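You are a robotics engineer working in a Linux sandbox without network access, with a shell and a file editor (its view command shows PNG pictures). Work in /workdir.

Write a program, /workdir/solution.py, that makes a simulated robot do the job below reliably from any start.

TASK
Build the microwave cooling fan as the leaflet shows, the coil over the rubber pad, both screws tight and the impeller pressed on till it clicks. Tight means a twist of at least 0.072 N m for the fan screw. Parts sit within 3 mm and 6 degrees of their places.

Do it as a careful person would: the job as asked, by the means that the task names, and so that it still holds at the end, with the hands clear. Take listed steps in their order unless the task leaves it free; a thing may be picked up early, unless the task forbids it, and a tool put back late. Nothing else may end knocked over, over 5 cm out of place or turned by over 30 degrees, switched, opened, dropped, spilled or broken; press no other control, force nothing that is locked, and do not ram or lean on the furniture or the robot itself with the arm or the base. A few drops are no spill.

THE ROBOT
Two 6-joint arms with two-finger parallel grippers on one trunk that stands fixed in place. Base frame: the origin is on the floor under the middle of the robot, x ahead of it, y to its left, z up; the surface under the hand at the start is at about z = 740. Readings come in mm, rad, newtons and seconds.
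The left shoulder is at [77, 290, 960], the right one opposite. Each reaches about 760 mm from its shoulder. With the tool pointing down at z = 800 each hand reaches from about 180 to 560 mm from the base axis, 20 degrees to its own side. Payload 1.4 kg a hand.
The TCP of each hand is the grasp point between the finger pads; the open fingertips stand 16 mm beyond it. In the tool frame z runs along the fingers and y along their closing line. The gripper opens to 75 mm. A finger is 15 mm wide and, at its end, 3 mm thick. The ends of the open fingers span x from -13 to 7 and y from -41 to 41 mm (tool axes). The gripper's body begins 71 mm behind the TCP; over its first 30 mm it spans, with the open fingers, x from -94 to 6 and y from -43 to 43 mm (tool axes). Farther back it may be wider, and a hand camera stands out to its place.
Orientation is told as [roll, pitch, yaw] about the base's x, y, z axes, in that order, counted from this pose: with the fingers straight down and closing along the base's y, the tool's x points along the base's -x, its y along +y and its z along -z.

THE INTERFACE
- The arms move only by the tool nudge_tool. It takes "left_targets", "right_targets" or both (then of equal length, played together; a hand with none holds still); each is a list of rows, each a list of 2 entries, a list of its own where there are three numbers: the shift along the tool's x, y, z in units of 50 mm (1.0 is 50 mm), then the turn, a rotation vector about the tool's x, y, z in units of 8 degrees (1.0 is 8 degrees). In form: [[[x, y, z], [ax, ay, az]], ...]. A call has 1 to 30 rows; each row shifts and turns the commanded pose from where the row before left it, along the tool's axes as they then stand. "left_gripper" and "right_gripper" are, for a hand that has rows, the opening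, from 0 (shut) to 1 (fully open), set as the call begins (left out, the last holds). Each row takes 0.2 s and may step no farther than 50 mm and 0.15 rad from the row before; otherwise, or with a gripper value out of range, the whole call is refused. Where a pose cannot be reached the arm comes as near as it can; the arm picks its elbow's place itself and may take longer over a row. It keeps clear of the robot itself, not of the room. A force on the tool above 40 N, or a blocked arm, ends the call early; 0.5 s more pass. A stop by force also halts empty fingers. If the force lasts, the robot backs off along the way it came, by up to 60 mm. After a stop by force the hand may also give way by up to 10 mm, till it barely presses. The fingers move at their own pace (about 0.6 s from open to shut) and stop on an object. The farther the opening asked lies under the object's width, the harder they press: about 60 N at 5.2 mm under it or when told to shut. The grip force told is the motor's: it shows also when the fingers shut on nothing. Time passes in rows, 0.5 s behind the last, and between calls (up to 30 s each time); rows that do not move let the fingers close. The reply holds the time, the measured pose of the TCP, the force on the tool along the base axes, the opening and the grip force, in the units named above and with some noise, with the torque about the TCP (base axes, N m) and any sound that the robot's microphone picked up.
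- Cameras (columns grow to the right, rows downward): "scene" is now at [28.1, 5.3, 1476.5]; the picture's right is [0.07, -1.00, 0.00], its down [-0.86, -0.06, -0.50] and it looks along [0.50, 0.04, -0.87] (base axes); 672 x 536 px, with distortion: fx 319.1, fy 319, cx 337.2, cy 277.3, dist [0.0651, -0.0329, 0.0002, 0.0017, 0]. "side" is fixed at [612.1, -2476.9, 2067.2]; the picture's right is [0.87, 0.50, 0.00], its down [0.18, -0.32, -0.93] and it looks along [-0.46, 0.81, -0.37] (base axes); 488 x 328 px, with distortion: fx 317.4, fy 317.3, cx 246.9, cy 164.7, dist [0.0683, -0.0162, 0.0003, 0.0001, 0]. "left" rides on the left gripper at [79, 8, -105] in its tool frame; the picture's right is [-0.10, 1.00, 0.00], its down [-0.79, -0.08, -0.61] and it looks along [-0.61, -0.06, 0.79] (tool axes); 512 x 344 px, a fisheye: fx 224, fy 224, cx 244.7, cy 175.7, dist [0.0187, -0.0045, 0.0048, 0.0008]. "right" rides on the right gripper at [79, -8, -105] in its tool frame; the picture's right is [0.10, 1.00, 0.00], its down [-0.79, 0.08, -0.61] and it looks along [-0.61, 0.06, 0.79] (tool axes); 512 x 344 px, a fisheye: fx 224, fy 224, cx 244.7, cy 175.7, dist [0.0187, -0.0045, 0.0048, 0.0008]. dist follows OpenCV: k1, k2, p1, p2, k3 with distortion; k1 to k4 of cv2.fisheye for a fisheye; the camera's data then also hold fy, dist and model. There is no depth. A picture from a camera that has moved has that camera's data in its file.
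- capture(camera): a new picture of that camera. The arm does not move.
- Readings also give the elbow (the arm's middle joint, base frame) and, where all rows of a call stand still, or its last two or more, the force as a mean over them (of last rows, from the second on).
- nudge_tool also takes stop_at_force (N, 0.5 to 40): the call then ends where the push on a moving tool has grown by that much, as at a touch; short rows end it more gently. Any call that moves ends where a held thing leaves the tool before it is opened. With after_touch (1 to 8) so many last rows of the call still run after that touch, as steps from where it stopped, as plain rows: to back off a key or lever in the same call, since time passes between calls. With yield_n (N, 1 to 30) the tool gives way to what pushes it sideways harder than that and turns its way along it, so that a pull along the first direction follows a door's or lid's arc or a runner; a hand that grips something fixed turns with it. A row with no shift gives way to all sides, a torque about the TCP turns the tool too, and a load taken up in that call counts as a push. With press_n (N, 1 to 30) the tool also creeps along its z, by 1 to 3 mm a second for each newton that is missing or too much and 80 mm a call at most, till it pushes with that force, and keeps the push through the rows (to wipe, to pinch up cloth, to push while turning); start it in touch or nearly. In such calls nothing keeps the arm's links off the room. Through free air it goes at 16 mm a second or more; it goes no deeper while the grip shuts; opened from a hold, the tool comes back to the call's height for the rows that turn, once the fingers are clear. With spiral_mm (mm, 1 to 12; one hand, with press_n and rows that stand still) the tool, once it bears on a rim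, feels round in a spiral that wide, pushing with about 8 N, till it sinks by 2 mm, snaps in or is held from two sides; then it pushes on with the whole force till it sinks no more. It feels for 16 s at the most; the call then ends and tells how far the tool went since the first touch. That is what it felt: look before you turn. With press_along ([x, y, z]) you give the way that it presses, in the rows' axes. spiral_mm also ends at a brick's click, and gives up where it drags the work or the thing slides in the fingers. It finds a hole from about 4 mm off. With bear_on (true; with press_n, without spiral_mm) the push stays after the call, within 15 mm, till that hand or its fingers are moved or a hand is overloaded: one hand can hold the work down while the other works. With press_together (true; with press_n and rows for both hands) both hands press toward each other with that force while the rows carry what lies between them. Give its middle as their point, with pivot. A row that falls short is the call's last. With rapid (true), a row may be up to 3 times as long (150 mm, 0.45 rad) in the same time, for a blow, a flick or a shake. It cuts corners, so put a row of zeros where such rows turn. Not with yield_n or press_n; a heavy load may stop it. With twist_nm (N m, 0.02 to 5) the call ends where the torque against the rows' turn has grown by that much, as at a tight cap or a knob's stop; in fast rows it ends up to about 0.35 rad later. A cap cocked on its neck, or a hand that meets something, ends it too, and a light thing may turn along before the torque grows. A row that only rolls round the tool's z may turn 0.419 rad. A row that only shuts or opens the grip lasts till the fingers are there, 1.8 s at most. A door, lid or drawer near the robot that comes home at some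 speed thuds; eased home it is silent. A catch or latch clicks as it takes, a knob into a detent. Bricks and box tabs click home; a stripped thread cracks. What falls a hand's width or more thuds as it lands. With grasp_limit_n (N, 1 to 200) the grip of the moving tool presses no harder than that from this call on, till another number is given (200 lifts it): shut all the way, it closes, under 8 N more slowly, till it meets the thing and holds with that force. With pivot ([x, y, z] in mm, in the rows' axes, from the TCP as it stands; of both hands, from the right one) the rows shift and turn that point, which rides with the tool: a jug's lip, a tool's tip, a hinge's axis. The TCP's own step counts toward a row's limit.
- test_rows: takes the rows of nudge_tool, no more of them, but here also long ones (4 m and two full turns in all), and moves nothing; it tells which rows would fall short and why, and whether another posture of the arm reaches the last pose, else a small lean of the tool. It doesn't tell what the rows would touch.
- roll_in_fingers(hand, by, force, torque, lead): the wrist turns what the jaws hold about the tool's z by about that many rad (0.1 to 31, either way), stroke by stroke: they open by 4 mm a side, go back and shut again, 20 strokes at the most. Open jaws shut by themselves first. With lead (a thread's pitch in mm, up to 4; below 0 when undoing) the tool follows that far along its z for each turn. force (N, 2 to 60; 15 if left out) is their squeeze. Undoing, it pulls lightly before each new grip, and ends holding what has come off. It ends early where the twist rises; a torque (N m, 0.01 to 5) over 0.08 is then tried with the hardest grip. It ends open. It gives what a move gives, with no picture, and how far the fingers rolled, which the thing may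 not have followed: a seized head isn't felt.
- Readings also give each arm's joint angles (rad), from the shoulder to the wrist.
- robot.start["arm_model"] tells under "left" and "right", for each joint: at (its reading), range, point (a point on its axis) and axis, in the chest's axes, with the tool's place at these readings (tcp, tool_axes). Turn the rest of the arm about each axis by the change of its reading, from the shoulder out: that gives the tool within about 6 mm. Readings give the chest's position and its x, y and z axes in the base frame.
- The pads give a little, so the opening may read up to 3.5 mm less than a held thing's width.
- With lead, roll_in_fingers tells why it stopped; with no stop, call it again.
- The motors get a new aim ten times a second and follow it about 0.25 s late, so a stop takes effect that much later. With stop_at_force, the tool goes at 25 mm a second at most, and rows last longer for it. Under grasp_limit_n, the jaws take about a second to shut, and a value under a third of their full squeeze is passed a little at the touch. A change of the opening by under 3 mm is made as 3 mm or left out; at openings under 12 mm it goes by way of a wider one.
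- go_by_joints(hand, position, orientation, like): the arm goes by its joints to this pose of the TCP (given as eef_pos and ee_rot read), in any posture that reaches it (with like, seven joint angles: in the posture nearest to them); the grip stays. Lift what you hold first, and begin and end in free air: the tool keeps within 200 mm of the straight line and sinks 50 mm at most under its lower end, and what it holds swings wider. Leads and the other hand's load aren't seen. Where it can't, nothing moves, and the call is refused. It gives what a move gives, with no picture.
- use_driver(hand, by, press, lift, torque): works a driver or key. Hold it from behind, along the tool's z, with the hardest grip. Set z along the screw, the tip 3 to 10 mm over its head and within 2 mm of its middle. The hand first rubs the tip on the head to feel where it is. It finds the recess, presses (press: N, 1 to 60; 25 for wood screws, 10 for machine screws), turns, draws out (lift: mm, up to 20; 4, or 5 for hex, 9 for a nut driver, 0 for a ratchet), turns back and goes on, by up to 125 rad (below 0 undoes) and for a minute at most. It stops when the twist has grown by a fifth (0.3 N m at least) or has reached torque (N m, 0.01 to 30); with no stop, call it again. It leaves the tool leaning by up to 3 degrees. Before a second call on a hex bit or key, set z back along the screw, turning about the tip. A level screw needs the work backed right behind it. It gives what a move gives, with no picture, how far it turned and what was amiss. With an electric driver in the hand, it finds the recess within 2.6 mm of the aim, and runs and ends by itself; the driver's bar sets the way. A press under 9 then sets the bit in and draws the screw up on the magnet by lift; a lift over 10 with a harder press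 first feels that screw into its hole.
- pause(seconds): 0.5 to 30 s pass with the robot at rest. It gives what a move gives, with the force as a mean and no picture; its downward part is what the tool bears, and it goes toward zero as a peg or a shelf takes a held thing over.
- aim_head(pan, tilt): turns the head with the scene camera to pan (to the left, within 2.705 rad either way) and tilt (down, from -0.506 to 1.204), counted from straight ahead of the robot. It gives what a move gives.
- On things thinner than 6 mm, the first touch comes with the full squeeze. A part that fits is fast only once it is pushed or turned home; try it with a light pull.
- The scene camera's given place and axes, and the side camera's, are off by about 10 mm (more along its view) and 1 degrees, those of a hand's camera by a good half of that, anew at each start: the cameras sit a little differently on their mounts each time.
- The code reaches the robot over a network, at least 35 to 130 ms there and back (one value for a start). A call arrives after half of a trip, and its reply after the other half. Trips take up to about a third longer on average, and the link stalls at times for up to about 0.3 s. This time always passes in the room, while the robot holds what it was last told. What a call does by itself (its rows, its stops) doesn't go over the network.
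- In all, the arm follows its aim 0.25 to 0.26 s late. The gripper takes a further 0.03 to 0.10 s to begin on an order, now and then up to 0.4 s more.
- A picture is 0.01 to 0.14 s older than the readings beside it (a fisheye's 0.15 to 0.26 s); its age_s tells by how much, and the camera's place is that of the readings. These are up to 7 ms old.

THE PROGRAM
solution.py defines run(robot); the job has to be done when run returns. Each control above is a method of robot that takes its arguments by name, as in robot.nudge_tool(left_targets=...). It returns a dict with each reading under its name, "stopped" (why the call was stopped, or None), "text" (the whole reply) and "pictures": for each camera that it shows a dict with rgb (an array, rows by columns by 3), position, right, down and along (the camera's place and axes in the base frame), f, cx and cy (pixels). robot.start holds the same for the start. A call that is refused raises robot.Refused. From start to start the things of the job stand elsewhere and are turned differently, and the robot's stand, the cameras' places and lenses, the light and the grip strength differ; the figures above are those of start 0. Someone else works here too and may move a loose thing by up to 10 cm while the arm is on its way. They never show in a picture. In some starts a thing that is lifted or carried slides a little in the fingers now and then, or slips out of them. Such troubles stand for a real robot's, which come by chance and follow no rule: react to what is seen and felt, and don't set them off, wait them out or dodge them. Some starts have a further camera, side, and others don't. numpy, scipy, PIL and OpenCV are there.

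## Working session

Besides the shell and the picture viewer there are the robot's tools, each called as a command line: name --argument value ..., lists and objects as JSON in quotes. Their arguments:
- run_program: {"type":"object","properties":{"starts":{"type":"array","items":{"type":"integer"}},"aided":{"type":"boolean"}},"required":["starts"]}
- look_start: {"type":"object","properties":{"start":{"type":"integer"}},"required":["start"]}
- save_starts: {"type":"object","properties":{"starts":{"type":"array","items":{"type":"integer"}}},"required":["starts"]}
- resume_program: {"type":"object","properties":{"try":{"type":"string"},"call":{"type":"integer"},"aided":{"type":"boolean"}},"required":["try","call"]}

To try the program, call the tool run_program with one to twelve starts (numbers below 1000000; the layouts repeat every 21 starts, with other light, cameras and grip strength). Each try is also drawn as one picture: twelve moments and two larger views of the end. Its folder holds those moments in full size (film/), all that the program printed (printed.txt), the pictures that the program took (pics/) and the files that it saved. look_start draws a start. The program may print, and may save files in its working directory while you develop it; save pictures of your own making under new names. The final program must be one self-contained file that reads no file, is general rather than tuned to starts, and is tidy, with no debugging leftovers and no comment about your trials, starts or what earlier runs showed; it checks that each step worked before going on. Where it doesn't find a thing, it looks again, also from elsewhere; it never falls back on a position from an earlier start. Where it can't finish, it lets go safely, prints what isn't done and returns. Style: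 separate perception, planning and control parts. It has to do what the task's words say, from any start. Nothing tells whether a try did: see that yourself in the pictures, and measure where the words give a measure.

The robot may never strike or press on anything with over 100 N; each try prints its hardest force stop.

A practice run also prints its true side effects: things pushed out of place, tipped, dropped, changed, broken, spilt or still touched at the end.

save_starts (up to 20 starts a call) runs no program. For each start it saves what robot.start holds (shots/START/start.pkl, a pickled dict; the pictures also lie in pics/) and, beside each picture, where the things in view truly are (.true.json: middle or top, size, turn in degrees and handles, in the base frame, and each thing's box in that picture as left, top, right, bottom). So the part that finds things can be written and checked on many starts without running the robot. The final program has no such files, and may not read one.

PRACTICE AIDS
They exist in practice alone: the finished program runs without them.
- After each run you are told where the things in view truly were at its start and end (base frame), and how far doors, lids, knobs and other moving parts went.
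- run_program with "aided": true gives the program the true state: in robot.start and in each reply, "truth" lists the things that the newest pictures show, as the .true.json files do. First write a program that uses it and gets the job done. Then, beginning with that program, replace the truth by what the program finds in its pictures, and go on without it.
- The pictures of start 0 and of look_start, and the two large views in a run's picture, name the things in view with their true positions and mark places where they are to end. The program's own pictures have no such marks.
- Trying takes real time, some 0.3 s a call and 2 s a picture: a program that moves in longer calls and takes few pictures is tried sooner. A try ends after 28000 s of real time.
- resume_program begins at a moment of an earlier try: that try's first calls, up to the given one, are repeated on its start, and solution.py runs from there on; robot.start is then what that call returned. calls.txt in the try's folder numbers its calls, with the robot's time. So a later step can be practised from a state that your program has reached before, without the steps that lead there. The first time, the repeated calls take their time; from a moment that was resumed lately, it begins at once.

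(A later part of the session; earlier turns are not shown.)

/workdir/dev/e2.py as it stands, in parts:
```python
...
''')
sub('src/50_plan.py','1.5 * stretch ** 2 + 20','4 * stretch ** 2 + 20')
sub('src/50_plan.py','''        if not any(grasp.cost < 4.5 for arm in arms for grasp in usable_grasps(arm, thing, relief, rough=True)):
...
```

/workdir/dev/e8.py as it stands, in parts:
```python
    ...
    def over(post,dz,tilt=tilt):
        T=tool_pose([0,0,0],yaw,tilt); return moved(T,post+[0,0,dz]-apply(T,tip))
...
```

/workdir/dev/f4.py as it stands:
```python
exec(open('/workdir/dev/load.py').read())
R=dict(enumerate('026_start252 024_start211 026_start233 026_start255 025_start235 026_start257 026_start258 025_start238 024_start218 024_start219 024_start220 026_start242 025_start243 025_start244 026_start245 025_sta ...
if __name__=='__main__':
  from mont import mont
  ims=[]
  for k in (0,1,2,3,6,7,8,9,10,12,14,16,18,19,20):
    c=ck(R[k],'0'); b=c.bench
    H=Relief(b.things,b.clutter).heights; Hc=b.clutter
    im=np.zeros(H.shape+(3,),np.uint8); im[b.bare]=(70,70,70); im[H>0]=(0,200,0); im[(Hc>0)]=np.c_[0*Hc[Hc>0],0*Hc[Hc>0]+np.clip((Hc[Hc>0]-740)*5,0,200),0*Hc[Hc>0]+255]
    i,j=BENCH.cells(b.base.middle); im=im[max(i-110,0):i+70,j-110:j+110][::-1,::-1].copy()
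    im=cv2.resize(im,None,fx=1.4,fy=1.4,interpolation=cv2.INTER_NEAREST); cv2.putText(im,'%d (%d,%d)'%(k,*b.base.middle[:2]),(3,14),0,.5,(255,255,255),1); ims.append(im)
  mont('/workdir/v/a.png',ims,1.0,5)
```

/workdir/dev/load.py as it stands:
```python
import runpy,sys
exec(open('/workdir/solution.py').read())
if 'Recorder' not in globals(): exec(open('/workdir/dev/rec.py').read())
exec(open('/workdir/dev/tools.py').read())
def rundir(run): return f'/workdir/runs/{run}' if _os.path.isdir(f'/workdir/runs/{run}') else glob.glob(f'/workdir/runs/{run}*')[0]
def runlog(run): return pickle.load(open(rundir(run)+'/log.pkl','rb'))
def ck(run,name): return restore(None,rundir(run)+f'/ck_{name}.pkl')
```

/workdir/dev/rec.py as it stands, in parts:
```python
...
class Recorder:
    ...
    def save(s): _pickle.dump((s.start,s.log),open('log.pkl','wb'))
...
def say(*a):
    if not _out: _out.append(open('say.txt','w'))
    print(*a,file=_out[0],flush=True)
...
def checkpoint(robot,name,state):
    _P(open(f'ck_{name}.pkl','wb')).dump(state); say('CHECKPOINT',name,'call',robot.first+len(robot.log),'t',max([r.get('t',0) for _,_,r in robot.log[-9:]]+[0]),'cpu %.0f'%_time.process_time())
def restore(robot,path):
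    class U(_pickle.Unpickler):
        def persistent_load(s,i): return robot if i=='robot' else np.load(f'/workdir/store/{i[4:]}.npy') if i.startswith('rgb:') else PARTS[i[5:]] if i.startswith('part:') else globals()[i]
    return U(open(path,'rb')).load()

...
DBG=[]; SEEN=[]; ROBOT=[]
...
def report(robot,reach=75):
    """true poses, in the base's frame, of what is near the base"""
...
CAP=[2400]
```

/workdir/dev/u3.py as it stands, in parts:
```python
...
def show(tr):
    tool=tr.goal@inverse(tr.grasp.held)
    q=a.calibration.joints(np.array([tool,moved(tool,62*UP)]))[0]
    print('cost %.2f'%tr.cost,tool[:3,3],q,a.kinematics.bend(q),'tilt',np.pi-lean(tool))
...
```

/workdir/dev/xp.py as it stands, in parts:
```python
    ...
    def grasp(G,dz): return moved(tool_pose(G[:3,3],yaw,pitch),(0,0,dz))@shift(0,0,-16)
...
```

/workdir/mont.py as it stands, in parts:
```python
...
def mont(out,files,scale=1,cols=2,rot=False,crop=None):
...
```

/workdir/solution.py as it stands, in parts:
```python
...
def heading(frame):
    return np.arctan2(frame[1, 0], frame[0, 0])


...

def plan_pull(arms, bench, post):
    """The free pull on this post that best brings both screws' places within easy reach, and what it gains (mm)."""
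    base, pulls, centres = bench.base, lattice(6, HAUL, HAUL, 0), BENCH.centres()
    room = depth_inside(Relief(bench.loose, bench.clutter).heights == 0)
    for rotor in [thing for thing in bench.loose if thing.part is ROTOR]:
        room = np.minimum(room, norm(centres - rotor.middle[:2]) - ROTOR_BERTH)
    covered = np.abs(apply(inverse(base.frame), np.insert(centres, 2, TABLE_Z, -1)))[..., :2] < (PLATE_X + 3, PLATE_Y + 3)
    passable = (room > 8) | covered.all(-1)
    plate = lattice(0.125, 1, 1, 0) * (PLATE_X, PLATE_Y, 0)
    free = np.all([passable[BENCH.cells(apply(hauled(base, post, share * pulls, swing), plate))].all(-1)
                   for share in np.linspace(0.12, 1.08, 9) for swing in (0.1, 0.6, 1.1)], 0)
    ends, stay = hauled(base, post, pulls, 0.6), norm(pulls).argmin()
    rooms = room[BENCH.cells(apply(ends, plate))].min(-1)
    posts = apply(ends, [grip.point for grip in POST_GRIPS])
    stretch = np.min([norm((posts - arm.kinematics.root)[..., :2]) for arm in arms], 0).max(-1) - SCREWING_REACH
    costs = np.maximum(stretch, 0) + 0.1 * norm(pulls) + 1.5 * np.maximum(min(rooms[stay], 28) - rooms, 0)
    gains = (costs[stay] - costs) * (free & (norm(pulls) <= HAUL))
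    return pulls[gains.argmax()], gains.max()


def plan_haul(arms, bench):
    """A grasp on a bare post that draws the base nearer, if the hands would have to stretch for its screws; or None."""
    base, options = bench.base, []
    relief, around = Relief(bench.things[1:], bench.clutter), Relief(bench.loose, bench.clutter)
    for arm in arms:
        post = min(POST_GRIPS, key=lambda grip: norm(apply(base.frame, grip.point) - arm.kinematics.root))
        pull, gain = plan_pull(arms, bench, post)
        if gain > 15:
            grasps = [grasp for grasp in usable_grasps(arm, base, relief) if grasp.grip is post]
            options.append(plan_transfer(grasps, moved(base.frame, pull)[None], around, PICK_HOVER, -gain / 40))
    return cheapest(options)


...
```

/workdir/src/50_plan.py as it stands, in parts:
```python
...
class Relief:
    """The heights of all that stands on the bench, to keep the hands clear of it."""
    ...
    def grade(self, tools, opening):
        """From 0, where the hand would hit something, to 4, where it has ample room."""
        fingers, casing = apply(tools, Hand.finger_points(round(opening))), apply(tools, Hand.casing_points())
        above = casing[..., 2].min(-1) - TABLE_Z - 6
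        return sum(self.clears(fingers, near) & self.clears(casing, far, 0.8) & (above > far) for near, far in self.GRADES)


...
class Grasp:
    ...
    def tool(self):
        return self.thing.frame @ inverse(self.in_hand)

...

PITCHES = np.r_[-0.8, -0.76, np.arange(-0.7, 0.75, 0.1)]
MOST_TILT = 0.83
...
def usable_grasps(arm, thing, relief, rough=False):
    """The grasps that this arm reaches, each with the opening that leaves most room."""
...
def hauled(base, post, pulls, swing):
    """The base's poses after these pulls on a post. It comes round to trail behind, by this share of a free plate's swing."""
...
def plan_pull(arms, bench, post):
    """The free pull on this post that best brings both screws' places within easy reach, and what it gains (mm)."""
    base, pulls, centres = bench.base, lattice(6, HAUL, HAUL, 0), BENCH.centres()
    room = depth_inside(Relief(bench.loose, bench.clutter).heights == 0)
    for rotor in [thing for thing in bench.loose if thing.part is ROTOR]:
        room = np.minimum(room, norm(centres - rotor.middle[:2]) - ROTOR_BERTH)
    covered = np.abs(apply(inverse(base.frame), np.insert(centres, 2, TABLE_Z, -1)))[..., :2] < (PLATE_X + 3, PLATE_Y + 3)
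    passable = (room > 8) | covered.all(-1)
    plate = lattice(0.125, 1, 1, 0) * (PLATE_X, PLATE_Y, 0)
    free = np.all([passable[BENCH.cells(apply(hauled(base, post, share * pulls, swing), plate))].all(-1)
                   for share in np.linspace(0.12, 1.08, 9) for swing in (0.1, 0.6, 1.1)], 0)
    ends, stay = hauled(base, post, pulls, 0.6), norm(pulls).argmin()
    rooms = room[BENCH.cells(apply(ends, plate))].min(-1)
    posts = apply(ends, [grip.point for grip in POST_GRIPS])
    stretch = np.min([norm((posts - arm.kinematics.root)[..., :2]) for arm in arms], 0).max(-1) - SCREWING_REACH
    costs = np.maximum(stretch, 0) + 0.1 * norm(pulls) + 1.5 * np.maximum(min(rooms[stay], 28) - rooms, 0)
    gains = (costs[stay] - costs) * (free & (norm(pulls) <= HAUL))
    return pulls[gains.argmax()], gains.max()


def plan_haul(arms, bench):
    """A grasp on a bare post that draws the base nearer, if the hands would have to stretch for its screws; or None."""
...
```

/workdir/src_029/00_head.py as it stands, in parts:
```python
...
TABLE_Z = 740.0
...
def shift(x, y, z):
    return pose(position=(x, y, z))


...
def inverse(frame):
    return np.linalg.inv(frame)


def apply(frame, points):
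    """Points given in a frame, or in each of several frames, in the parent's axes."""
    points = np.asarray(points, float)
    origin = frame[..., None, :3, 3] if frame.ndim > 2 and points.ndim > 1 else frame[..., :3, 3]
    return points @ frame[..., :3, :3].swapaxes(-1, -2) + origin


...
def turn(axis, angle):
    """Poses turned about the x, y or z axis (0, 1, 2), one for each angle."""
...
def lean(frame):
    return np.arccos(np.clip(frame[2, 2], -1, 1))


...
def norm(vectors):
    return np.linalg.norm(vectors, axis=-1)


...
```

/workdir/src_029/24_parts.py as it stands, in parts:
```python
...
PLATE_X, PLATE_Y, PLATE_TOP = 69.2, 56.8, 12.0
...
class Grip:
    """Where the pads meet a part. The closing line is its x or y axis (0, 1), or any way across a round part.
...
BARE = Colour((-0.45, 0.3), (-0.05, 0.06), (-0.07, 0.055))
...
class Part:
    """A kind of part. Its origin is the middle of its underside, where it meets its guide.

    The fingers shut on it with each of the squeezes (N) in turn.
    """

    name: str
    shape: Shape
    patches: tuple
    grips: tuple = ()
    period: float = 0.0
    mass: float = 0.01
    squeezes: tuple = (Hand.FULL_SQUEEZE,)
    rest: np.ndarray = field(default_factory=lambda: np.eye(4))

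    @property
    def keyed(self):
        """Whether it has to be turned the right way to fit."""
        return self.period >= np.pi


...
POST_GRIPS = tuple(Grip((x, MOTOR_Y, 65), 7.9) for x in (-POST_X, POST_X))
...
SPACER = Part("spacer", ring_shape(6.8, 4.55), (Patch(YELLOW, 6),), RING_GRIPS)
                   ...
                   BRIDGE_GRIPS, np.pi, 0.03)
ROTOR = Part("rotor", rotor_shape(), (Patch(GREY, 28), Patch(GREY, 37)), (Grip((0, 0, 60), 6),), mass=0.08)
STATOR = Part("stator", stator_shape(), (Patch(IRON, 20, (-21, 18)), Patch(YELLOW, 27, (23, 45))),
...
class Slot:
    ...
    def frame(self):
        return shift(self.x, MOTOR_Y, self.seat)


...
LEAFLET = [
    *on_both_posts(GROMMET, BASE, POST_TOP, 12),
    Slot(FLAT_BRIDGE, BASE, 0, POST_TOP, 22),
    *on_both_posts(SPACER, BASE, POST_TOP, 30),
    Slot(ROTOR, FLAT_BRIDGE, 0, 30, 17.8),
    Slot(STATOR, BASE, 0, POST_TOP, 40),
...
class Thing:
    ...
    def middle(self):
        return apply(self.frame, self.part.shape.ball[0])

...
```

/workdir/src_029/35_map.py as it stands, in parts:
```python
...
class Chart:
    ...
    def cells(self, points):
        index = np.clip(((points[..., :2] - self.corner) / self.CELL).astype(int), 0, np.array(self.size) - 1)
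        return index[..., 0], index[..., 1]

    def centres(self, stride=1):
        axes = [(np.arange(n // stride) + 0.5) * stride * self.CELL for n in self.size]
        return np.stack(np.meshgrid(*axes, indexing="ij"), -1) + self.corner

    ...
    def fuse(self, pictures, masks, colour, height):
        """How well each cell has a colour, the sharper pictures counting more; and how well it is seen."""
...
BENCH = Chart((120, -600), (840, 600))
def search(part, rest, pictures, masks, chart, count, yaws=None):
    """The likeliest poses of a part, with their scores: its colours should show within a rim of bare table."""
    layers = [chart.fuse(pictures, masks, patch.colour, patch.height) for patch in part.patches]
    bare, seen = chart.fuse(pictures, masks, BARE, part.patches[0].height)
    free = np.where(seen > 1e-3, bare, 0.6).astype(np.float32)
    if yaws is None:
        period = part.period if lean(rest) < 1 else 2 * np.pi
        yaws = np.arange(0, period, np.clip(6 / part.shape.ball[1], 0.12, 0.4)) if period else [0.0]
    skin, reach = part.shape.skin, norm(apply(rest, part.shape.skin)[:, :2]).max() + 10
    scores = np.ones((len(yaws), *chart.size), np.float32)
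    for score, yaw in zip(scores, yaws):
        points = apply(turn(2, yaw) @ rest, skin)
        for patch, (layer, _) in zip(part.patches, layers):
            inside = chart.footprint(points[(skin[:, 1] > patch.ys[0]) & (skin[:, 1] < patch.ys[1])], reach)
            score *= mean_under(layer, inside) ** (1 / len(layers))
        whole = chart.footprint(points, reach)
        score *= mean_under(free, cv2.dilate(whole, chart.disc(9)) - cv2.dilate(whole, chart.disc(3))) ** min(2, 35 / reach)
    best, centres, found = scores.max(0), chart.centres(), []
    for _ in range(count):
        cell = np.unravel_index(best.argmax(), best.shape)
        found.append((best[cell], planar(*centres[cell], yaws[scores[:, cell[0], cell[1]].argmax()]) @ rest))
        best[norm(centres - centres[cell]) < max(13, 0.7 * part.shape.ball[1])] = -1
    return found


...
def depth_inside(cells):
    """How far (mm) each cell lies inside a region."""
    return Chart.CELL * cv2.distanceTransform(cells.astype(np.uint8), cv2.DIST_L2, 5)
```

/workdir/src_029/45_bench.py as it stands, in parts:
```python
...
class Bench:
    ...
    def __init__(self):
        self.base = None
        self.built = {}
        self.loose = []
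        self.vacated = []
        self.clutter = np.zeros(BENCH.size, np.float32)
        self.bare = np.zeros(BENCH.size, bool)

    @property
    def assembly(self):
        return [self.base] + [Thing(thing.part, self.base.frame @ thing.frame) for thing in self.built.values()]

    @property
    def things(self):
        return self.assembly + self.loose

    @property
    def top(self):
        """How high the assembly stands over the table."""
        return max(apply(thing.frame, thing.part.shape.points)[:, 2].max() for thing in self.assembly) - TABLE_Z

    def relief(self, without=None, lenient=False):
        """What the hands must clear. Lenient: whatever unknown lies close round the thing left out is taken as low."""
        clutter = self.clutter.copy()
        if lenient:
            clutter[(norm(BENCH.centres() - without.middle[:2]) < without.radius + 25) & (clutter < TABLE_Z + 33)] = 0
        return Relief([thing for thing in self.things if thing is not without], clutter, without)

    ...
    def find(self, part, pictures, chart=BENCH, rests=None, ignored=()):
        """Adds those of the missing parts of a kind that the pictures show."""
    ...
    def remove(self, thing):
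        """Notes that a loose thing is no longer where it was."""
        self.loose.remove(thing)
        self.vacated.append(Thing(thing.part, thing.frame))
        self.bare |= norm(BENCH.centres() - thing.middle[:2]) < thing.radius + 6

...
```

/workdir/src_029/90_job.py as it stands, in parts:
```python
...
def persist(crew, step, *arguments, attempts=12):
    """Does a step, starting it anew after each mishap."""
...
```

```bash
cd /workdir && python - <<'E'
from dev.ed import sub
sub('src/50_plan.py','above = casing[..., 2].min(-1) - TABLE_Z - 6\n','above = casing[..., 2].min(-1) - TABLE_Z\n')
E
./build.sh dev/rec.py; python - <<'E'
exec(open('/workdir/dev/load.py').read())
crew=ck('029_start347','0'); arm=crew.arms[0]; b=crew.bench
sp=min((t for t in b.loose if t.part is SPACER),key=lambda t:t.middle[0])
PITCHES=np.r_[-0.8,-0.76,np.arange(-0.7,0.65,0.1),0.63,0.66,0.7]
for x in (175,180,184,188,192,196):
    sp.frame[0,3]=x
    G=usable_grasps(arm,sp,b.relief(sp),rough=True)
    best={}
    for g in G:
        t=round(np.pi-lean(g.tool),2)*(1 if g.tool[2,0]>0 else -1)
        if t not in best or g.cost<best[t].cost: best[t]=g
    print(x,{float(t):(round(float(g.cost),1), round(float(np.arctan2(g.tool[1,2],-g.tool[0,2])),1)) for t,g in sorted(best.items())})
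import glob,json
near=[]
for k in range(21):
    f=glob.glob(f'/workdir/runs/02[4-9]_start*')
    d=[x for x in f if int(x.split('start')[1])%21==k][0]
    s,_=pickle.load(open(d+'/log.pkl','rb'))
    print(k,[(t['name'][-7:],t['centre'][:2]) for t in s['truth'] if t['centre'][0]<235],end='; ')
E
```

```text
175 {}
180 {}
184 {}
188 {0.63: (3.1, -0.0), 0.66: (3.1, -0.3)}
192 {0.6: (2.2, -0.0), 0.63: (2.1, -0.3), 0.66: (2.7, -0.3)}
196 {0.6: (1.8, -0.0), 0.63: (1.7, -0.3), 0.66: (2.5, -0.3)}
0 []; 1 [(' bridge', [231.0, 125.0])]; 2 []; 3 []; 4 []; 5 [('n screw', [209.0, -100.0])]; 6 []; 7 []; 8 []; 9 []; 10 []; 11 [(' spacer', [194.0, 207.0]), ('n rotor', [214.0, 311.0]), (' collar', [208.0, 19.0])]; 12 []; 13 []; 14 []; 15 []; 16 []; 17 []; 18 []; 19 []; 20 []; 
```

```bash
cd /workdir && python - <<'E'
from dev.ed import sub
sub('src/50_plan.py','PITCHES = np.r_[-0.8, -0.76, np.arange(-0.7, 0.75, 0.1)]','PITCHES = np.r_[-0.8, -0.76, np.arange(-0.7, 0.65, 0.1), 0.66, 0.7]')
E
./build.sh dev/rec.py; rm -f v/a.png; cat > dev/p3.py <<'E'
exec(open('/workdir/dev/f4.py').read().split("if __name__")[0])
from mont import mont
ims=[]
for run in ('025_start243','029_start348','029_start354','029_start350','029_start336','029_start342'):
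    c=ck(run,'0'); b=c.bench; arms=c.arms; b.built={}
    for a in arms: a.mishaps=[]; a.anchor=None
    H=Relief(b.things,b.clutter).heights; Hc=b.clutter
    im=np.zeros(H.shape+(3,),np.uint8); im[b.bare]=(70,70,70); im[H>0]=(0,200,0); im[(Hc>0)]=(0,80,255)
    far=lambda:max(min(norm((a.kinematics.root-p)[:2]) for a in arms) for p in apply(b.base.frame,[g.point for g in POST_GRIPS]))
    i,j=BENCH.cells(b.base.middle); out=run+' r%.0f'%far()
    for n in range(15):
        tr=plan_haul(arms,b) if n<8 else None
        if tr:
            pull=(tr.goal-b.base.frame)[:3,3]; b.base.frame=hauled(b.base,tr.grasp.grip,pull[None],0.6)[0]
            out+=' @%d %s %s r%.0f'%(n,tr.grasp.arm.side[0],pull[:2],far())
            P=apply(b.base.frame,[(x*PLATE_X,y*PLATE_Y,0) for x,y in ((1,1),(1,-1),(-1,-1),(-1,1))])
            cv2.polylines(im,[np.c_[BENCH.cells(P)[::-1]].astype(np.int32)],True,(255,255,0))
        ts=[t for t in b.loose if t.part is LEAFLET[n].part] if n<8 else []
        if ts: b.remove(min(ts,key=lambda t:norm(t.middle-b.base.middle)))
    print(out)
    im=im[max(i-100,0):i+60,j-90:j+90][::-1,::-1].copy(); ims.append(cv2.resize(im,None,fx=2,fy=2,interpolation=cv2.INTER_NEAREST))
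mont('/workdir/v/a.png',ims,1.0,3)
E
time python dev/p3.py
```

```text
025_start243 r561 @0 l [-24.  30.] r530 @5 l [-48.   6.] r493
029_start348 r560 @0 l [-24.  30.] r528 @5 l [-48.   6.] r491
029_start354 r588 @6 l [-6. 84.] r550 @7 l [-48.  18.] r499
029_start350 r549 @0 r [-24.  -6.] r524
029_start336 r537 @4 r [-60.   0.] r494
029_start342 r559 @0 l [-36.  66.] r496
real	0m30.854s
user	0m31.062s
sys	0m0.148s
```

View /workdir/v/a.png

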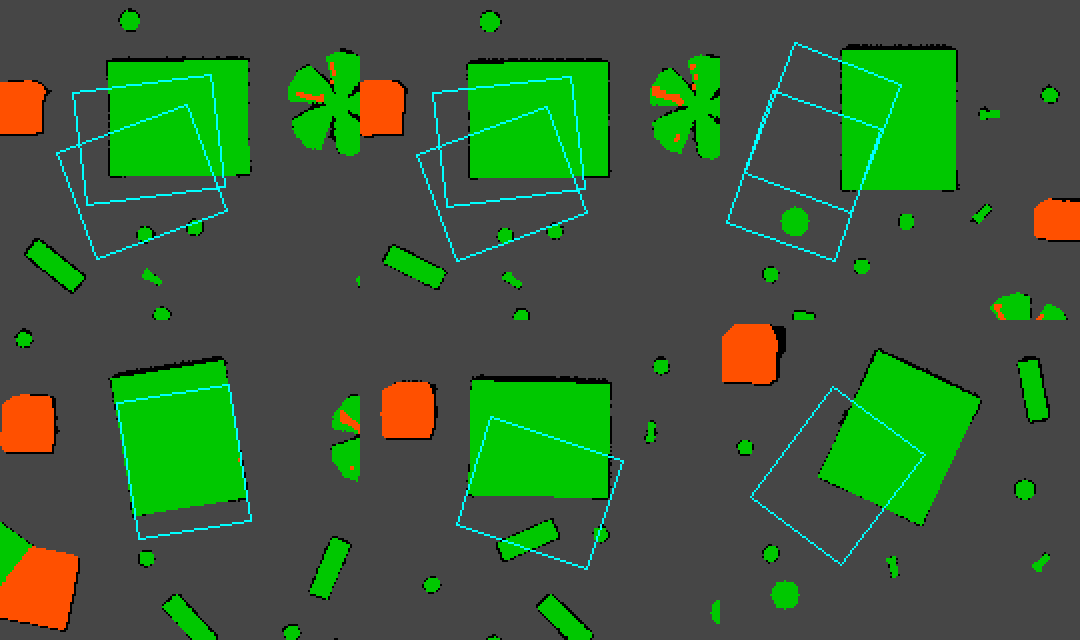

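```bash
cd /workdir && cat > dev/p4.py <<'E'
exec(open('/workdir/dev/f4.py').read().split("if __name__")[0])
import inspect
src=open('/workdir/solution.py').read(); a=src.index('def plan_pull'); b_=src.index('def plan_haul')
exec(src[a:b_].replace('return pulls[gains.argmax()], gains.max()','return pulls,gains,free,rooms,stretch'))
c=ck('029_start350','0'); b=c.bench; arms=c.arms; b.built={}
print(b.base.middle,heading(b.base.frame))
for post in POST_GRIPS:
    pulls,g,free,rooms,stretch=plan_pull(arms,b,post)
    print(apply(b.base.frame,post.point))
    G=np.where(free,g,-99).reshape(33,33); 
    for i in range(18,5,-1): print('%4d'%((i-16)*6),' '.join('  .' if v<-98 else '%3d'%v for v in G[i,18:2:-1]))
E
python dev/p4.py
```

```text
[ 555.75 -120.66  782.  ] 0.16299029191398132
[ 533.98 -126.97  805.  ]
  12 -16 -14   .   .   .   .   .   .   .   .   .   .   .   .   .   .
   6 -10  -8  -6   .   .   .   .   .   .   .   .   .   .   .   .   .
   0  -4  -2   0   .   .   .   .   .   .   .   .   .   .   .   .   .
  -6   0   3   2   .   .   .   .   .   .   .   .   .   .   .   .   .
 -12   6   8  10   .   .   .   .   .   .   .   .   .   .   .   .   .
 -18  11  13  15   .   .   .   .   .   .   .   .   .   .   .   .   .
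 -24  16  18  20  22   .   .   .   .   .   .   .   .   .   .   .   .
 -30   .   .   .   .   .   .   .   .   .   .   .   .   .   .   .   .
 -36   .   .   .   .   .   .   .   .   .   .   .   .   .   .   .   .
 -42   .   .   .   .   .   .   .   .   .   .   .   .   .   .   .   .
 -48   .   .   .   .   .   .   .   .   .   .   .   .   .   .   .   .
 -54   .   .   .   .   .   .   .   .   .   .   .   .   .   .   .   .
 -60   .   .   .   .   .   .   .   .   .   .   .   .   .   .   .   .
[ 578.39 -119.67  805.  ]
  12 -17 -14 -15   .   .   .   .   .   .   .   .   .   .   .   .   .
   6 -11  -8  -6   .   .   .   .   .   .   .   .   .   .   .   .   .
   0  -5  -2   0   .   .   .   .   .   .   .   .   .   .   .   .   .
  -6   0   2   2   .   .   .   .   .   .   .   .   .   .   .   .   .
 -12   5   7  10   .   .   .   .   .   .   .   .   .   .   .   .   .
 -18  10  13  15   .   .   .   .   .   .   .   .   .   .   .   .   .
 -24   .  18  20  22   .   .   .   .   .   .   .   .   .   .   .   .
 -30   .   .   .   .   .   .   .   .   .   .   .   .   .   .   .   .
 -36   .   .   .   .   .   .   .   .   .   .   .   .   .   .   .   .
 -42   .   .   .   .   .   .   .   .   .   .   .   .   .   .   .   .
 -48   .   .   .   .   .   .   .   .   .   .   .   .   .   .   .   .
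 -54   .   .   .   .   .   .   .   .   .   .   .   .   .   .   .   .
 -60   .   .   .   .   .   .   .   .   .   .   .   .   .   .   .   .
```

```bash
cd /workdir && python - <<'E'
exec(open('/workdir/dev/f4.py').read().split("if __name__")[0])
c=ck('029_start350','0'); b=c.bench
for t in b.loose:
    p=apply(inverse(b.base.frame),t.middle)
    if norm(p)<170: print(t.part.name,p.round(),t.middle.round())
P=np.insert(BENCH.centres()[b.clutter>0],2,740,-1); p=apply(inverse(b.base.frame),P); print(p[norm(p)<130][:10].round())
s,_=runlog('029_start350')
print([(t['name'],t['centre']) for t in s['truth'] if 'screw' in t['name']])
E
grep -n 'PLAN' runs/029_start350/say.txt | cut -c1-110 | tail -9
```

```text
collar [-114.   51.    6.] [435. -89. 746.]
[[-33. -58.   0.]
 [-32. -56.   0.]
 [-31. -58.   0.]
 [-30. -56.   0.]
 [  8. 128.   0.]
 [ 10. 128.   0.]
 [ 12. 127.   0.]
 [ 12. 129.   0.]
 [ 14. 127.   0.]
 [ 14. 129.   0.]]
[('fan screw', [339.0, -275.0, 744.0]), ('fan screw block', [442.0, -350.0, 748.0])]
434:[445] PLAN screw right  cost 1.7 [369.07 -69.98 743.58] tilt 0.60 0.78 J6 -1.3 1.5 bend 1.48 1.26 grip 8.6
468:[470] PLAN screw right relay screw cost 4.9 [ 671.59 -321.62  743.58] tilt 0.60 0.60 J6 -0.1 -1.3 bend 0.7
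470:[472] PLAN screw right relay screw cost 6.6 [ 667.09 -318.62  743.58] tilt 0.60 0.60 J6 0.1 -1.2 bend 0.73
483:[490] PLAN screw right  cost 2.9 [313.21  24.61 743.58] tilt 0.60 0.78 J6 -0.8 0.0 bend 0.60 1.74 grip 8.6
485:[492] PLAN screw right relay screw cost 4.6 [306.46  30.61 743.58] tilt 0.00 0.00 J6 -0.6 -1.5 bend 1.16 1
500:[516] PLAN screw right relay screw cost 3.2 [313.35  29.64 743.58] tilt 0.10 0.10 J6 0.8 -1.5 bend 1.02 1.
513:[534] PLAN screw right  cost 2.3 [372.35 -67.34 743.58] tilt 0.60 0.78 J6 -1.3 0.0 bend 1.46 1.74 grip 8.6
759:[851] PLAN collar right  cost 0.5 [435.24 -88.74 745.52] tilt 0.10 0.10 J6 1.5 -1.5 bend 1.28 0.90 grip 14
792:[874] PLAN impeller right  cost 0.4 [ 556.71 -320.93  753.16] tilt 0.00 0.00 J6 -1.6 -1.4 bend 0.83 0.84 g
```

```bash
cd /workdir && python - <<'E'
from dev.ed import sub
sub('src/50_plan.py','''    room = depth_inside(Relief(bench.loose, bench.clutter).heights == 0)
    for rotor''','''    outside = (np.abs(apply(inverse(base.frame), np.insert(centres, 2, TABLE_Z, -1)))[..., :2] - (PLATE_X, PLATE_Y)).max(-1)
    room = depth_inside(Relief(bench.loose, bench.clutter * (outside > 8)).heights == 0)
    for rotor''')
sub('src/50_plan.py','''    covered = np.abs(apply(inverse(base.frame), np.insert(centres, 2, TABLE_Z, -1)))[..., :2] < (PLATE_X + 3, PLATE_Y + 3)
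    passable = (room > 8) | covered.all(-1)
''','''    passable = (room > 8) | (outside < 3)
''')
E
./build.sh dev/rec.py; sed -i "s/for run in (.*):/for run in sys.argv[1:]:/" dev/p3.py; (python dev/p3.py 029_start350 028_start329 028_start315 028_start321 028_start323 028_start327 > store/a.txt & python dev/p3.py 028_start331 028_start333 028_start335 029_start344 029_start338 028_start317 > store/b.txt; wait); cat store/a.txt store/b.txt
```

```text
029_start350 r549 @0 r [-42. -48.] r495
028_start329 r550 @0 r [-48. -48.] r490
028_start315 r536 @4 r [-60.   0.] r493
028_start321 r561 @0 l [-36.  60.] r500
028_start323 r511
028_start327 r560 @0 l [-24.  30.] r529 @5 l [-48.   6.] r492
028_start331 r556 @0 l [-36.  48.] r501
028_start333 r588 @6 l [-6. 90.] r547 @7 l [-48.  12.] r498
028_start335 r547 @4 r [-12. -72.] r507
029_start344 r512
029_start338 r492
028_start317 r492
```

```bash
cd /workdir && head -c 1200 runs/029_start347/calls.txt; echo; cat runs/029_start347/printed.txt | head; cat dev/rec.py; cat dev/r5.py; python -m pyflakes --version 2>&1 | head -1
```

```text
1 0.8 s go_by_joints
2 3.7 s nudge_tool
3 3.8 s capture
4 4.9 s nudge_tool
5 5.0 s capture
6 6.1 s go_by_joints
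7 10.6 s nudge_tool
8 10.7 s capture
9 11.6 s nudge_tool
10 11.7 s capture
11 15.2 s nudge_tool
12 15.3 s capture
13 18.3 s nudge_tool
14 18.3 s capture
15 21.5 s nudge_tool
16 21.5 s capture
17 24.8 s nudge_tool
18 24.8 s capture
19 28.6 s nudge_tool
20 28.6 s capture
21 32.2 s nudge_tool
22 32.3 s capture
23 35.4 s nudge_tool
24 35.5 s capture
25 38.7 s nudge_tool
26 38.8 s capture
27 41.8 s nudge_tool
28 41.8 s capture
29 45.0 s nudge_tool
30 45.0 s capture
31 48.2 s nudge_tool
32 48.2 s capture
33 52.1 s nudge_tool
34 52.1 s capture
35 55.7 s nudge_tool
36 55.7 s capture
37 58.7 s nudge_tool
38 58.8 s capture
39 66.1 s nudge_tool
40 66.1 s capture
41 71.5 s nudge_tool
42 71.6 s capture
43 76.8 s nudge_tool
44 76.8 s capture
45 81.3 s nudge_tool
46 81.3 s capture
47 85.6 s nudge_tool
48 85.7 s capture
49 89.4 s nudge_tool
50 89.4 s capture
51 95.3 s nudge_tool
52 95.3 s capture
53 100.3 s nudge_tool
54 105.2 s nudge_tool
55 105.3 s capture
56 111.9 s nudge_tool
57 114.2 s nudge_tool
58 114.3 s capture
59 118.9 s nudge_tool
60 118.9 s capture
61 122.3 s nudge_tool
62 12
Trouble: the fingers do not come down round the spacer.
Trouble: the left arm was stopped: stopped in row 1 (left hand): the force on the tool passed its limit at 40 N (the readings are from after the stop); the commanded pose is now the measured one.
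Trouble: the fingers do not come down round the spacer.
Trouble: the left arm was stopped: stopped in row 3 (left hand): the force on the tool passed its limit at 40 N (the readings are from after the stop); the commanded pose is now the measured one.
Trouble: the left arm was stopped: stopped in row 4 (left hand): the force on the tool passed its limit at 40 N (the readings are from after the stop); the commanded pose is now the measured one.
Trouble: the left hand has lost its hold.
The fan is built.

import pickle as _pickle, zlib as _zlib, os as _os, time as _time
np.set_printoptions(precision=2,suppress=True,linewidth=170)
class Recorder:
    def __init__(s,robot): s._r=robot; s.start=robot.start; s.Refused=robot.Refused; s.log=[]; s.first=0; s.truth=robot.start.get('truth'); s.all=[]; s.note()
    def note(s):
        for t in s.truth or []:
            s.all=[o for o in s.all if o['name']!=t['name'] or norm(np.array(o['centre'])-t['centre'])>6]+[t]
    def __getattr__(s,name):
        def call(**k):
            r=getattr(s._r,name)(**k); s.log.append((name,k,{a:b for a,b in r.items() if a not in('pictures',)}))
            extra=[l for l in r['text'].split('\n') if l and 'joints allow' not in l and not l.startswith(('left_','right_','chest','head','t:','truth','The truth'))]
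            extra=[l for l in extra if "stops so far" not in l]
            if extra and name!="capture": say('    >>',now(),name,' | '.join(extra)[:330])
            if r.get('t',0)>CAP[0]: CAP[0]=1e9; raise RuntimeError('time cap')
            if r.get('truth'): s.truth=r['truth']; s.note()
            return r
        return call
    def save(s): _pickle.dump((s.start,s.log),open('log.pkl','wb'))
def true_things(truth,name):
    truth=truth['things'] if isinstance(truth,dict) else truth
    return [planar(*t['centre'][:2],np.radians(t['yaw'])) for t in truth if t['name']==name]
_out=[]
def say(*a):
    if not _out: _out.append(open('say.txt','w'))
    print(*a,file=_out[0],flush=True)
PARTS={p.name:p for p in list(globals().values()) if isinstance(p,Part)}
class _P(_pickle.Pickler):
    def persistent_id(s,o):
        if isinstance(o,Recorder): return 'robot'
        if isinstance(o,type) and globals().get(o.__name__) is o and o.__module__==Recorder.__module__: return o.__name__
        if 'PARTS' in globals() and isinstance(o,Part): return 'part:'+o.name
        if isinstance(o,np.ndarray) and o.dtype==np.uint8 and o.ndim==3 and o.size>3e5:
            h='%08x%08x'%(_zlib.crc32(o.tobytes()),_zlib.adler32(o.tobytes())); p=f'/workdir/store/{h}.npy'
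            if not _os.path.exists(p): np.save(p,o)
            return 'rgb:'+h
    def reducer_override(s,o):
        if type(o).__module__==Recorder.__module__ and not isinstance(o,type) and hasattr(o,'__dict__') and not callable(o):
            return _copyreg._reconstructor,(type(o),object,None),{k:v for k,v in vars(o).items() if k not in('tones','clear','skin','ball','reply','heard')}|({'heard':''} if hasattr(o,'heard') else {})
        return NotImplemented
import copyreg as _copyreg
def checkpoint(robot,name,state):
    _P(open(f'ck_{name}.pkl','wb')).dump(state); say('CHECKPOINT',name,'call',robot.first+len(robot.log),'t',max([r.get('t',0) for _,_,r in robot.log[-9:]]+[0]),'cpu %.0f'%_time.process_time())
def restore(robot,path):
    class U(_pickle.Unpickler):
        def persistent_load(s,i): return robot if i=='robot' else np.load(f'/workdir/store/{i[4:]}.npy') if i.startswith('rgb:') else PARTS[i[5:]] if i.startswith('part:') else globals()[i]
    return U(open(path,'rb')).load()

import os as _os
def claim():
    for i in range(99):
        try: _os.mkdir(f'/workdir/claims/{i}'); return i
        except FileExistsError: pass

DBG=[]; SEEN=[]; ROBOT=[]
def now(): return '[%d]'%(ROBOT[0].first+len(ROBOT[0].log)) if ROBOT else ''
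def seen(tag,sight,fit,before,*more):
    if not ROBOT: return
    d=fit.frame[:3,3]-before[:3,3]; r=rotation_vector(fit.frame[:3,:3]@before[:3,:3].T)
    say('  ~',now(),tag,'q%.2f n%d'%(fit.quality,fit.count),'d',d.round(1),(r*1e3).round().astype(int),*more)
    im=draw([(sight,fit.frame)],size=300,pad=14); cv2.putText(im,now()+tag,(2,12),0,.42,(0,0,255),1); _os.makedirs('seen',exist_ok=True); SEEN.append(tag); n='seen/%04d_%03d'%(ROBOT[0].first+len(ROBOT[0].log),len(SEEN)); cv2.imwrite(n+'.jpg',im); _P(open(n+'.pkl','wb')).dump((tag,sight,fit,before))
def draw(items,scale=4,pad=12,size=None,gamma=.7,flip=True):
    """items: (sight, frame)"""
    pts=[s.edges(M)[1:] for s,M in items]; rgb=items[0][0].picture.rgb
    A=np.vstack([p for p,_ in pts]+[np.empty((0,2))])
    if not len(A): A=np.array([[0,0],[512,344]])
    lo=np.maximum(A.min(0)-pad,0).astype(int); hi=np.minimum(A.max(0)+pad,[512,344]).astype(int)
    if size: scale=size/(hi-lo).max()
    im=cv2.resize((255*(rgb[lo[1]:hi[1],lo[0]:hi[0],::-1]/255.)**gamma).astype(np.uint8),None,fx=scale,fy=scale,interpolation=cv2.INTER_CUBIC)
    for (px,n),col in zip(pts,[(0,255,0),(255,0,255),(255,255,0),(0,0,255)]*9):
        for p,m in zip((px-lo+.5)*scale-.5,n):
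            t=np.array([m[1],-m[0]])*1.5; cv2.line(im,tuple(np.rint((p-t)*8).astype(int)),tuple(np.rint((p+t)*8).astype(int)),col,1,cv2.LINE_AA,3)
    return np.ascontiguousarray(im[::-1,::-1]) if flip else im

NAMES={'rubber grommet':GROMMET,'brass spacer':SPACER,'thrust collar':COLLAR,'flat bearing bridge':FLAT_BRIDGE,'blue bearing bridge':BLUE_BRIDGE,'fan rotor':ROTOR,'fan stator':STATOR,'fan impeller':IMPELLER,'fan screw':SCREW,'fan base':BASE}
def report(robot,reach=75):
    """true poses, in the base's frame, of what is near the base"""
    B=[t for t in robot.truth or [] if t['name']=='fan base']
    if not B: return say('   truth: no base in view')
    F=inverse(planar(*B[0]['centre'][:2],np.radians(B[0]['yaw']))); out=[]
    for t in robot.truth:
        p=apply(F,t['centre'])
        if norm(p[:2])<reach and t is not B[0]: out.append('%s(%.0f %.0f %.0f y%d t%d)'%(t['name'].split()[-1],*p,(t['yaw']-B[0]['yaw']+180)%360-180,t['tilt']))
    say('   truth: base',B[0]['centre'],B[0]['yaw'],B[0]['tilt'],*out)
def screws(robot,z=790): return ' '.join('(z%d y%d t%d)'%(t['centre'][2]-740,t['yaw'],t['tilt']) for t in robot.truth or [] if t['name']=='fan screw' and t['centre'][2]>z)
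SQUEEZES=[14,20,20]
CAP=[2400]
import resource as _resource, traceback as _tb
_run, _persist, _survey = run, persist, survey
def survey(crew):
    CREW.append(crew); _survey(crew); checkpoint(ROBOT[0],'0',crew); say('missing',[p.name for p in Bench.SEARCH_ORDER if crew.bench.missing(p)])
def persist(crew, step, *a, **k):
    _persist(crew, step, *a, **k)
    if step is not draw_near: report(ROBOT[0]); checkpoint(ROBOT[0],str(LEAFLET.index(a[0])+1)+'t'*(step is tighten) if a else 'g',crew)
CREW=[]
def run(robot):
    robot=Recorder(robot); ROBOT.append(robot)
    try: _run(robot)
    except Exception: say('CRASH',_tb.format_exc()); print('CRASH')
    finally:
        say('END rss %d MB'%(_resource.getrusage(0).ru_maxrss/1024)); report(robot); robot.save()
        if CREW: checkpoint(robot,'end',CREW[0])
python3.13: No module named pyflakes
```

```bash
cd /workdir && cat > dev/p5.py <<'E'
import pickle,glob
for d in sorted(glob.glob('runs/02[5-9]_start*')):
    try: s,log=pickle.load(open(d+'/log.pkl','rb'))
    except Exception as e: continue
    first={}; count={}
    for i,(n,k,r) in enumerate(log,1):
        for t in r.get('truth') or []:
            if t['name'] not in('fan screw','green screwdriver') and t['tilt']>40 and t['centre'][2]<770:
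                first.setdefault(t['name'],(i,t['centre'],t['tilt'])); count[t['name']]=i
    if first: print(d[5:],len(log),{k:(v,count[k]) for k,v in first.items()})
E
time python dev/p5.py; grep -c 'slid ' runs/02[89]*/say.txt | tr '\n' ' '
```

```text
025_start235 584 {'fan rotor': ((550, [347.0, -11.0, 767.0], 52), 584), 'blue bearing bridge': ((552, [349.0, 4.0, 768.0], 61), 584)}
025_start238 588 {'fan rotor': ((528, [394.0, 3.0, 762.0], 60), 588), 'blue bearing bridge': ((530, [386.0, 14.0, 769.0], 56), 588)}
025_start242 372 {'fan rotor': ((299, [356.0, -50.0, 754.0], 90), 372)}
025_start243 590 {'fan rotor': ((562, [442.0, 184.0, 762.0], 60), 590), 'blue bearing bridge': ((562, [438.0, 196.0, 769.0], 60), 590)}
025_start244 603 {'fan rotor': ((603, [473.0, 198.0, 761.0], 61), 603), 'blue bearing bridge': ((603, [465.0, 208.0, 768.0], 61), 603)}
025_start246 596 {'fan rotor': ((488, [453.0, -309.0, 762.0], 60), 596), 'blue bearing bridge': ((488, [464.0, -314.0, 769.0], 59), 596)}
025_start248 573 {'fan rotor': ((493, [397.0, 12.0, 762.0], 60), 573), 'blue bearing bridge': ((500, [385.0, 25.0, 769.0], 59), 573)}
027_start306 780 {'blue bearing bridge': ((656, [358.0, -53.0, 749.0], 90), 780)}
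029_start354 556 {'fan rotor': ((97, [399.0, 172.0, 754.0], 98), 556)}
runs/028_start315/say.txt:1 runs/028_start317/say.txt:2 runs/028_start318/say.txt:1 runs/028_start321/say.txt:1 runs/028_start323/say.txt:0 runs/028_start325/say.txt:1 runs/028_start327/say.txt:0 runs/028_start329/say.txt:2 runs/028_start331/say.txt:1 runs/028_start333/say.txt:1 runs/028_start335/say.txt:1 runs/029_start336/say.txt:0 runs/029_start338/say.txt:4 runs/029_start341/say.txt:3 runs/029_start342/say.txt:1 runs/029_start344/say.txt:0 runs/029_start347/say.txt:1 runs/029_start348/say.txt:2 runs/029_start350/say.txt:0 runs/029_start351/say.txt:0 runs/029_start353/say.txt:0 runs/029_start354/say.txt:1 
real	0m5.569s
user	0m5.264s
sys	0m0.153s
```

```bash
cd /workdir && grep -n 'rests\|\.period' src/*.py | cut -c1-170; grep -n 'CHECKPOINT\|TROUBLE\|PLAN' runs/029_start354/say.txt | cut -c1-120 | head -30; ls dev/r*.py; cat dev/r4.py 2>/dev/null | head -30
```

```text
src/24_parts.py:137:        return self.period >= np.pi
src/35_map.py:70:        period = part.period if lean(rest) < 1 else 2 * np.pi
src/45_bench.py:129:    def find(self, part, pictures, chart=BENCH, rests=None, ignored=()):
src/45_bench.py:133:        for rest in rests or [part.rest]:
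src/45_bench.py:152:        tilt, swing = 0.12 if thing.part is STATOR else 1e-3, 4 / thing.radius * (thing.part.period > 0)
src/45_bench.py:180:        swing = 0.1 * (thing.part.period > 0)
src/50_plan.py:258:    angles = np.arange(0, 2 * np.pi - 0.01, slot.part.period) if slot.part.keyed else HEADINGS
src/80_handle.py:210:        """The part rests on its guide, so an error in height tells that it is nearer or farther than thought."""
1:CHECKPOINT 0 call 67 t 124.5 cpu 19
3:[67] PLAN haul left cost 0.7 [ 6. 90.] tilt 0.40
34:[101] TROUBLE the base is not where it was
39:[110] PLAN drag screw right cost -0.6 [557.51 -77.95 743.58] tilt 0.40
45:CHECKPOINT g call 120 t 224.0 cpu 25
46:[120] PLAN grommet left  cost 1.6 [313.59 180.52 745.21] tilt 0.50 0.50 J6 1.3 -0.8 bend 2.20 0.81 grip 18 askew -0.0
73:CHECKPOINT 1 call 143 t 270.0 cpu 25
74:[143] PLAN grommet left  cost 1.3 [634.08 227.49 745.24] tilt 0.50 0.50 J6 0.2 1.2 bend 0.77 0.94 grip 18 askew -0.00
112:CHECKPOINT 2 call 175 t 321.7 cpu 26
113:[175] PLAN flat bridge left  cost 1.9 [336.63 292.45 743.78] tilt 0.50 0.50 J6 1.2 0.6 bend 2.26 1.07 grip 18 askew 
141:CHECKPOINT 3 call 196 t 350.4 cpu 27
142:[196] PLAN spacer left  cost 1.5 [405.39  50.12 745.21] tilt 0.50 0.50 J6 1.2 -0.8 bend 1.52 0.78 grip 14 askew -0.0
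171:CHECKPOINT 4 call 218 t 380.8 cpu 29
172:[218] PLAN spacer left  cost 1.0 [397.14 141.09 745.59] tilt 0.30 0.30 J6 -1.6 -1.6 bend 1.72 0.73 grip 14 askew -0.
197:[252] TROUBLE the fingers do not come down round the spacer
199:[255] PLAN spacer left  cost 1.0 [399.13 140.52 745.59] tilt 0.40 0.40 J6 1.3 1.7 bend 1.51 0.88 grip 14 askew -0.00
234:CHECKPOINT 5 call 288 t 498.2 cpu 31
235:[288] PLAN rotor left  cost 1.3 [450.31 116.79 781.15] tilt 0.50 0.50 J6 -1.3 -0.7 bend 1.39 0.91 grip 6 askew -0.00
238:[291] TROUBLE the rotor is not where it was
240:[299] PLAN rotor left  cost 1.4 [431.87 161.67 780.7 ] tilt 0.50 0.50 J6 1.0 -0.7 bend 1.70 0.91 grip 6 askew -0.00
243:[301] TROUBLE the rotor is not where it was
245:[309] PLAN rotor left  cost 1.5 [424.94 169.17 780.76] tilt 0.50 0.50 J6 -0.3 -0.7 bend 1.90 0.91 grip 6 askew -0.00
248:[311] TROUBLE the rotor is not where it was
250:[360] TROUBLE no rotor lies within reach
252:[384] TROUBLE no rotor lies within reach
254:[408] TROUBLE no rotor lies within reach
256:[432] TROUBLE no rotor lies within reach
258:[456] TROUBLE no rotor lies within reach
260:[480] TROUBLE no rotor lies within reach
262:[504] TROUBLE no rotor lies within reach
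dev/r1.py
dev/r2.py
dev/r3.py
dev/r4.py
dev/r5.py
dev/r6.py
dev/rec.py
def run(robot):
    robot=Recorder(robot); ROBOT.append(robot); robot.first=269
    crew=restore(robot,'/workdir/runs/021_start1/ck_end.pkl')
    try:
        s=Screwing(crew,crew.bench.built[-1]); arm=s.arm
        for a in crew.arms: a.reply=robot.start
        arm.release(18); arm.rise(42)
        s.come_round(); s.touch_bridge(); s.look()
        for size,press in ((0.1,6),(0.1,6),(0.2,6),(0.2,0),(0.4,6),(0.4,6)):
            path=s.path(); 
            s.arm.sweep(path[path[:, 5] < arm.joints[5] - 0.04][::-1][:6], SCREW_OPENING)
            if press: arm.dip(SCREW_PAD, apply(arm.tool, SCREW_PAD)[2] + s.foot[2] - Hand.lowest(arm.tool, arm.opening), 8.0)
            say('low %.1f'%(Hand.lowest(arm.tool,arm.opening)-s.foot[2]))
            arm.grip(0,grasp_limit_n=200)
            r0=arm.joints[5]; rolls=r0+np.arange(0,5.1)*size
            fine=wrist_path(arm,arm.joints,apply(arm.tool,SCREW_PAD),rolls); way=np.sign(fine[-1]-fine[0])
            say('SIZE',size,press,arm.opening,arm.squeeze,'low %.1f'%(Hand.lowest(arm.tool,arm.opening)-s.foot[2]))
            for q in fine[1:(6 if size<.15 else 4 if size<.3 else 3)]:
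                c=q+arm.slack.lead(q,way+SHOULDER*bool(press))+arm._lowering(press/2)
                try: arm.command([c],rapid=True)
                except Failed as e: say('  stop',arm.opening,screws(robot)); break
                w=fine[-1]-fine[0]
                say(now(),'cmd %.3f got %.3f'%(q[5]-r0,arm.joints[5]-r0),'tw %.3f'%((Slack.STIFFNESS*(q-arm.joints)*w)[3:].sum()/w[5]),'M',arm.reply[arm.side+'_moment'][2],'pad',(apply(arm.tool,SCREW_PAD)-s.foot).round(1),'%.1f %.0fN'%(arm.opening,arm.squeeze),screws(robot))
            arm.ease(); arm.release(SCREW_OPENING)
            s.touch_bridge()
        arm.release(18); arm.rise(42); s.look()
    except Failed as e: say('FAILED',e); report(robot)
    finally: checkpoint(robot,'end',crew); robot.save()
```

```bash
cd /workdir && python - <<'E'
from dev.ed import sub
sub('src/24_parts.py','''    The fingers shut on it with each of the squeezes (N) in turn.
''','''    The fingers shut on it with each of the squeezes (N) in turn. Its rest is how it lies on the table,
    unless it has fallen over.
''')
sub('src/24_parts.py','''    rest: np.ndarray = field(default_factory=lambda: np.eye(4))
''','''    rest: np.ndarray = field(default_factory=lambda: np.eye(4))
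    fallen: tuple = ()
''')
sub('src/24_parts.py','''(Grip((0, 0, 60), 6),), mass=0.08)''','''(Grip((0, 0, 60), 6),), mass=0.08,
             fallen=(shift(0, 0, 13.4) @ turn(1, np.pi / 2) @ shift(0, 0, -30),))''')
sub('src/24_parts.py','''    @property
    def upright(self):''','''    @property
    def has_heading(self):
        """Whether a turn about the vertical shows."""
        return self.part.period > 0 or lean(self.frame) > 1

    @property
    def upright(self):''')
sub('src/45_bench.py','4 / thing.radius * (thing.part.period > 0)','4 / thing.radius * thing.has_heading')
sub('src/45_bench.py','swing = 0.1 * (thing.part.period > 0)','swing = 0.1 * thing.has_heading')
sub('src/45_bench.py','''    def find(self, part, pictures, chart=BENCH, rests=None, ignored=()):
        """Adds those of the missing parts of a kind that the pictures show."""''','''    def find(self, part, pictures, chart=BENCH, ignored=()):
        """Adds those of the missing parts of a kind that the pictures show. One that has left its place may have fallen over."""''')
sub('src/45_bench.py','''        for rest in rests or [part.rest]:''','''        for rest in (part.rest, *part.fallen * any(thing.part is part for thing in self.vacated)):''')
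sub('src/35_map.py','''    layers = [chart.fuse(pictures, masks, patch.colour, patch.height) for patch in part.patches]
    bare, seen = chart.fuse(pictures, masks, BARE, part.patches[0].height)
''','''    heights = [patch.height if rest is part.rest else rest[2, 3] + 3 for patch in part.patches]
    layers = [chart.fuse(pictures, masks, patch.colour, height) for patch, height in zip(part.patches, heights)]
    bare, seen = chart.fuse(pictures, masks, BARE, heights[0])
''')
E
cat > dev/r7.py <<'E'
def run(robot):
    robot=Recorder(robot); ROBOT.append(robot); robot.first=288; CAP[0]=900
    crew=restore(robot,'/workdir/runs/029_start354/ck_5.pkl')
    for a in crew.arms: a.reply=robot.start
    try:
        persist(crew,fill,LEAFLET[5],attempts=5); report(robot)
    except Exception:
        import traceback; say('CRASH',traceback.format_exc()); report(robot)
    finally:
        for n,s,q,t in DBG: say('cand',n,'%.2f %.2f'%(s,q),t.middle,'lean %.1f'%lean(t.frame),t.frame[:2,2])
        checkpoint(robot,'end',crew); robot.save()
E
./build.sh dev/rec.py dev/r7.py
```

```text
(no output)
```

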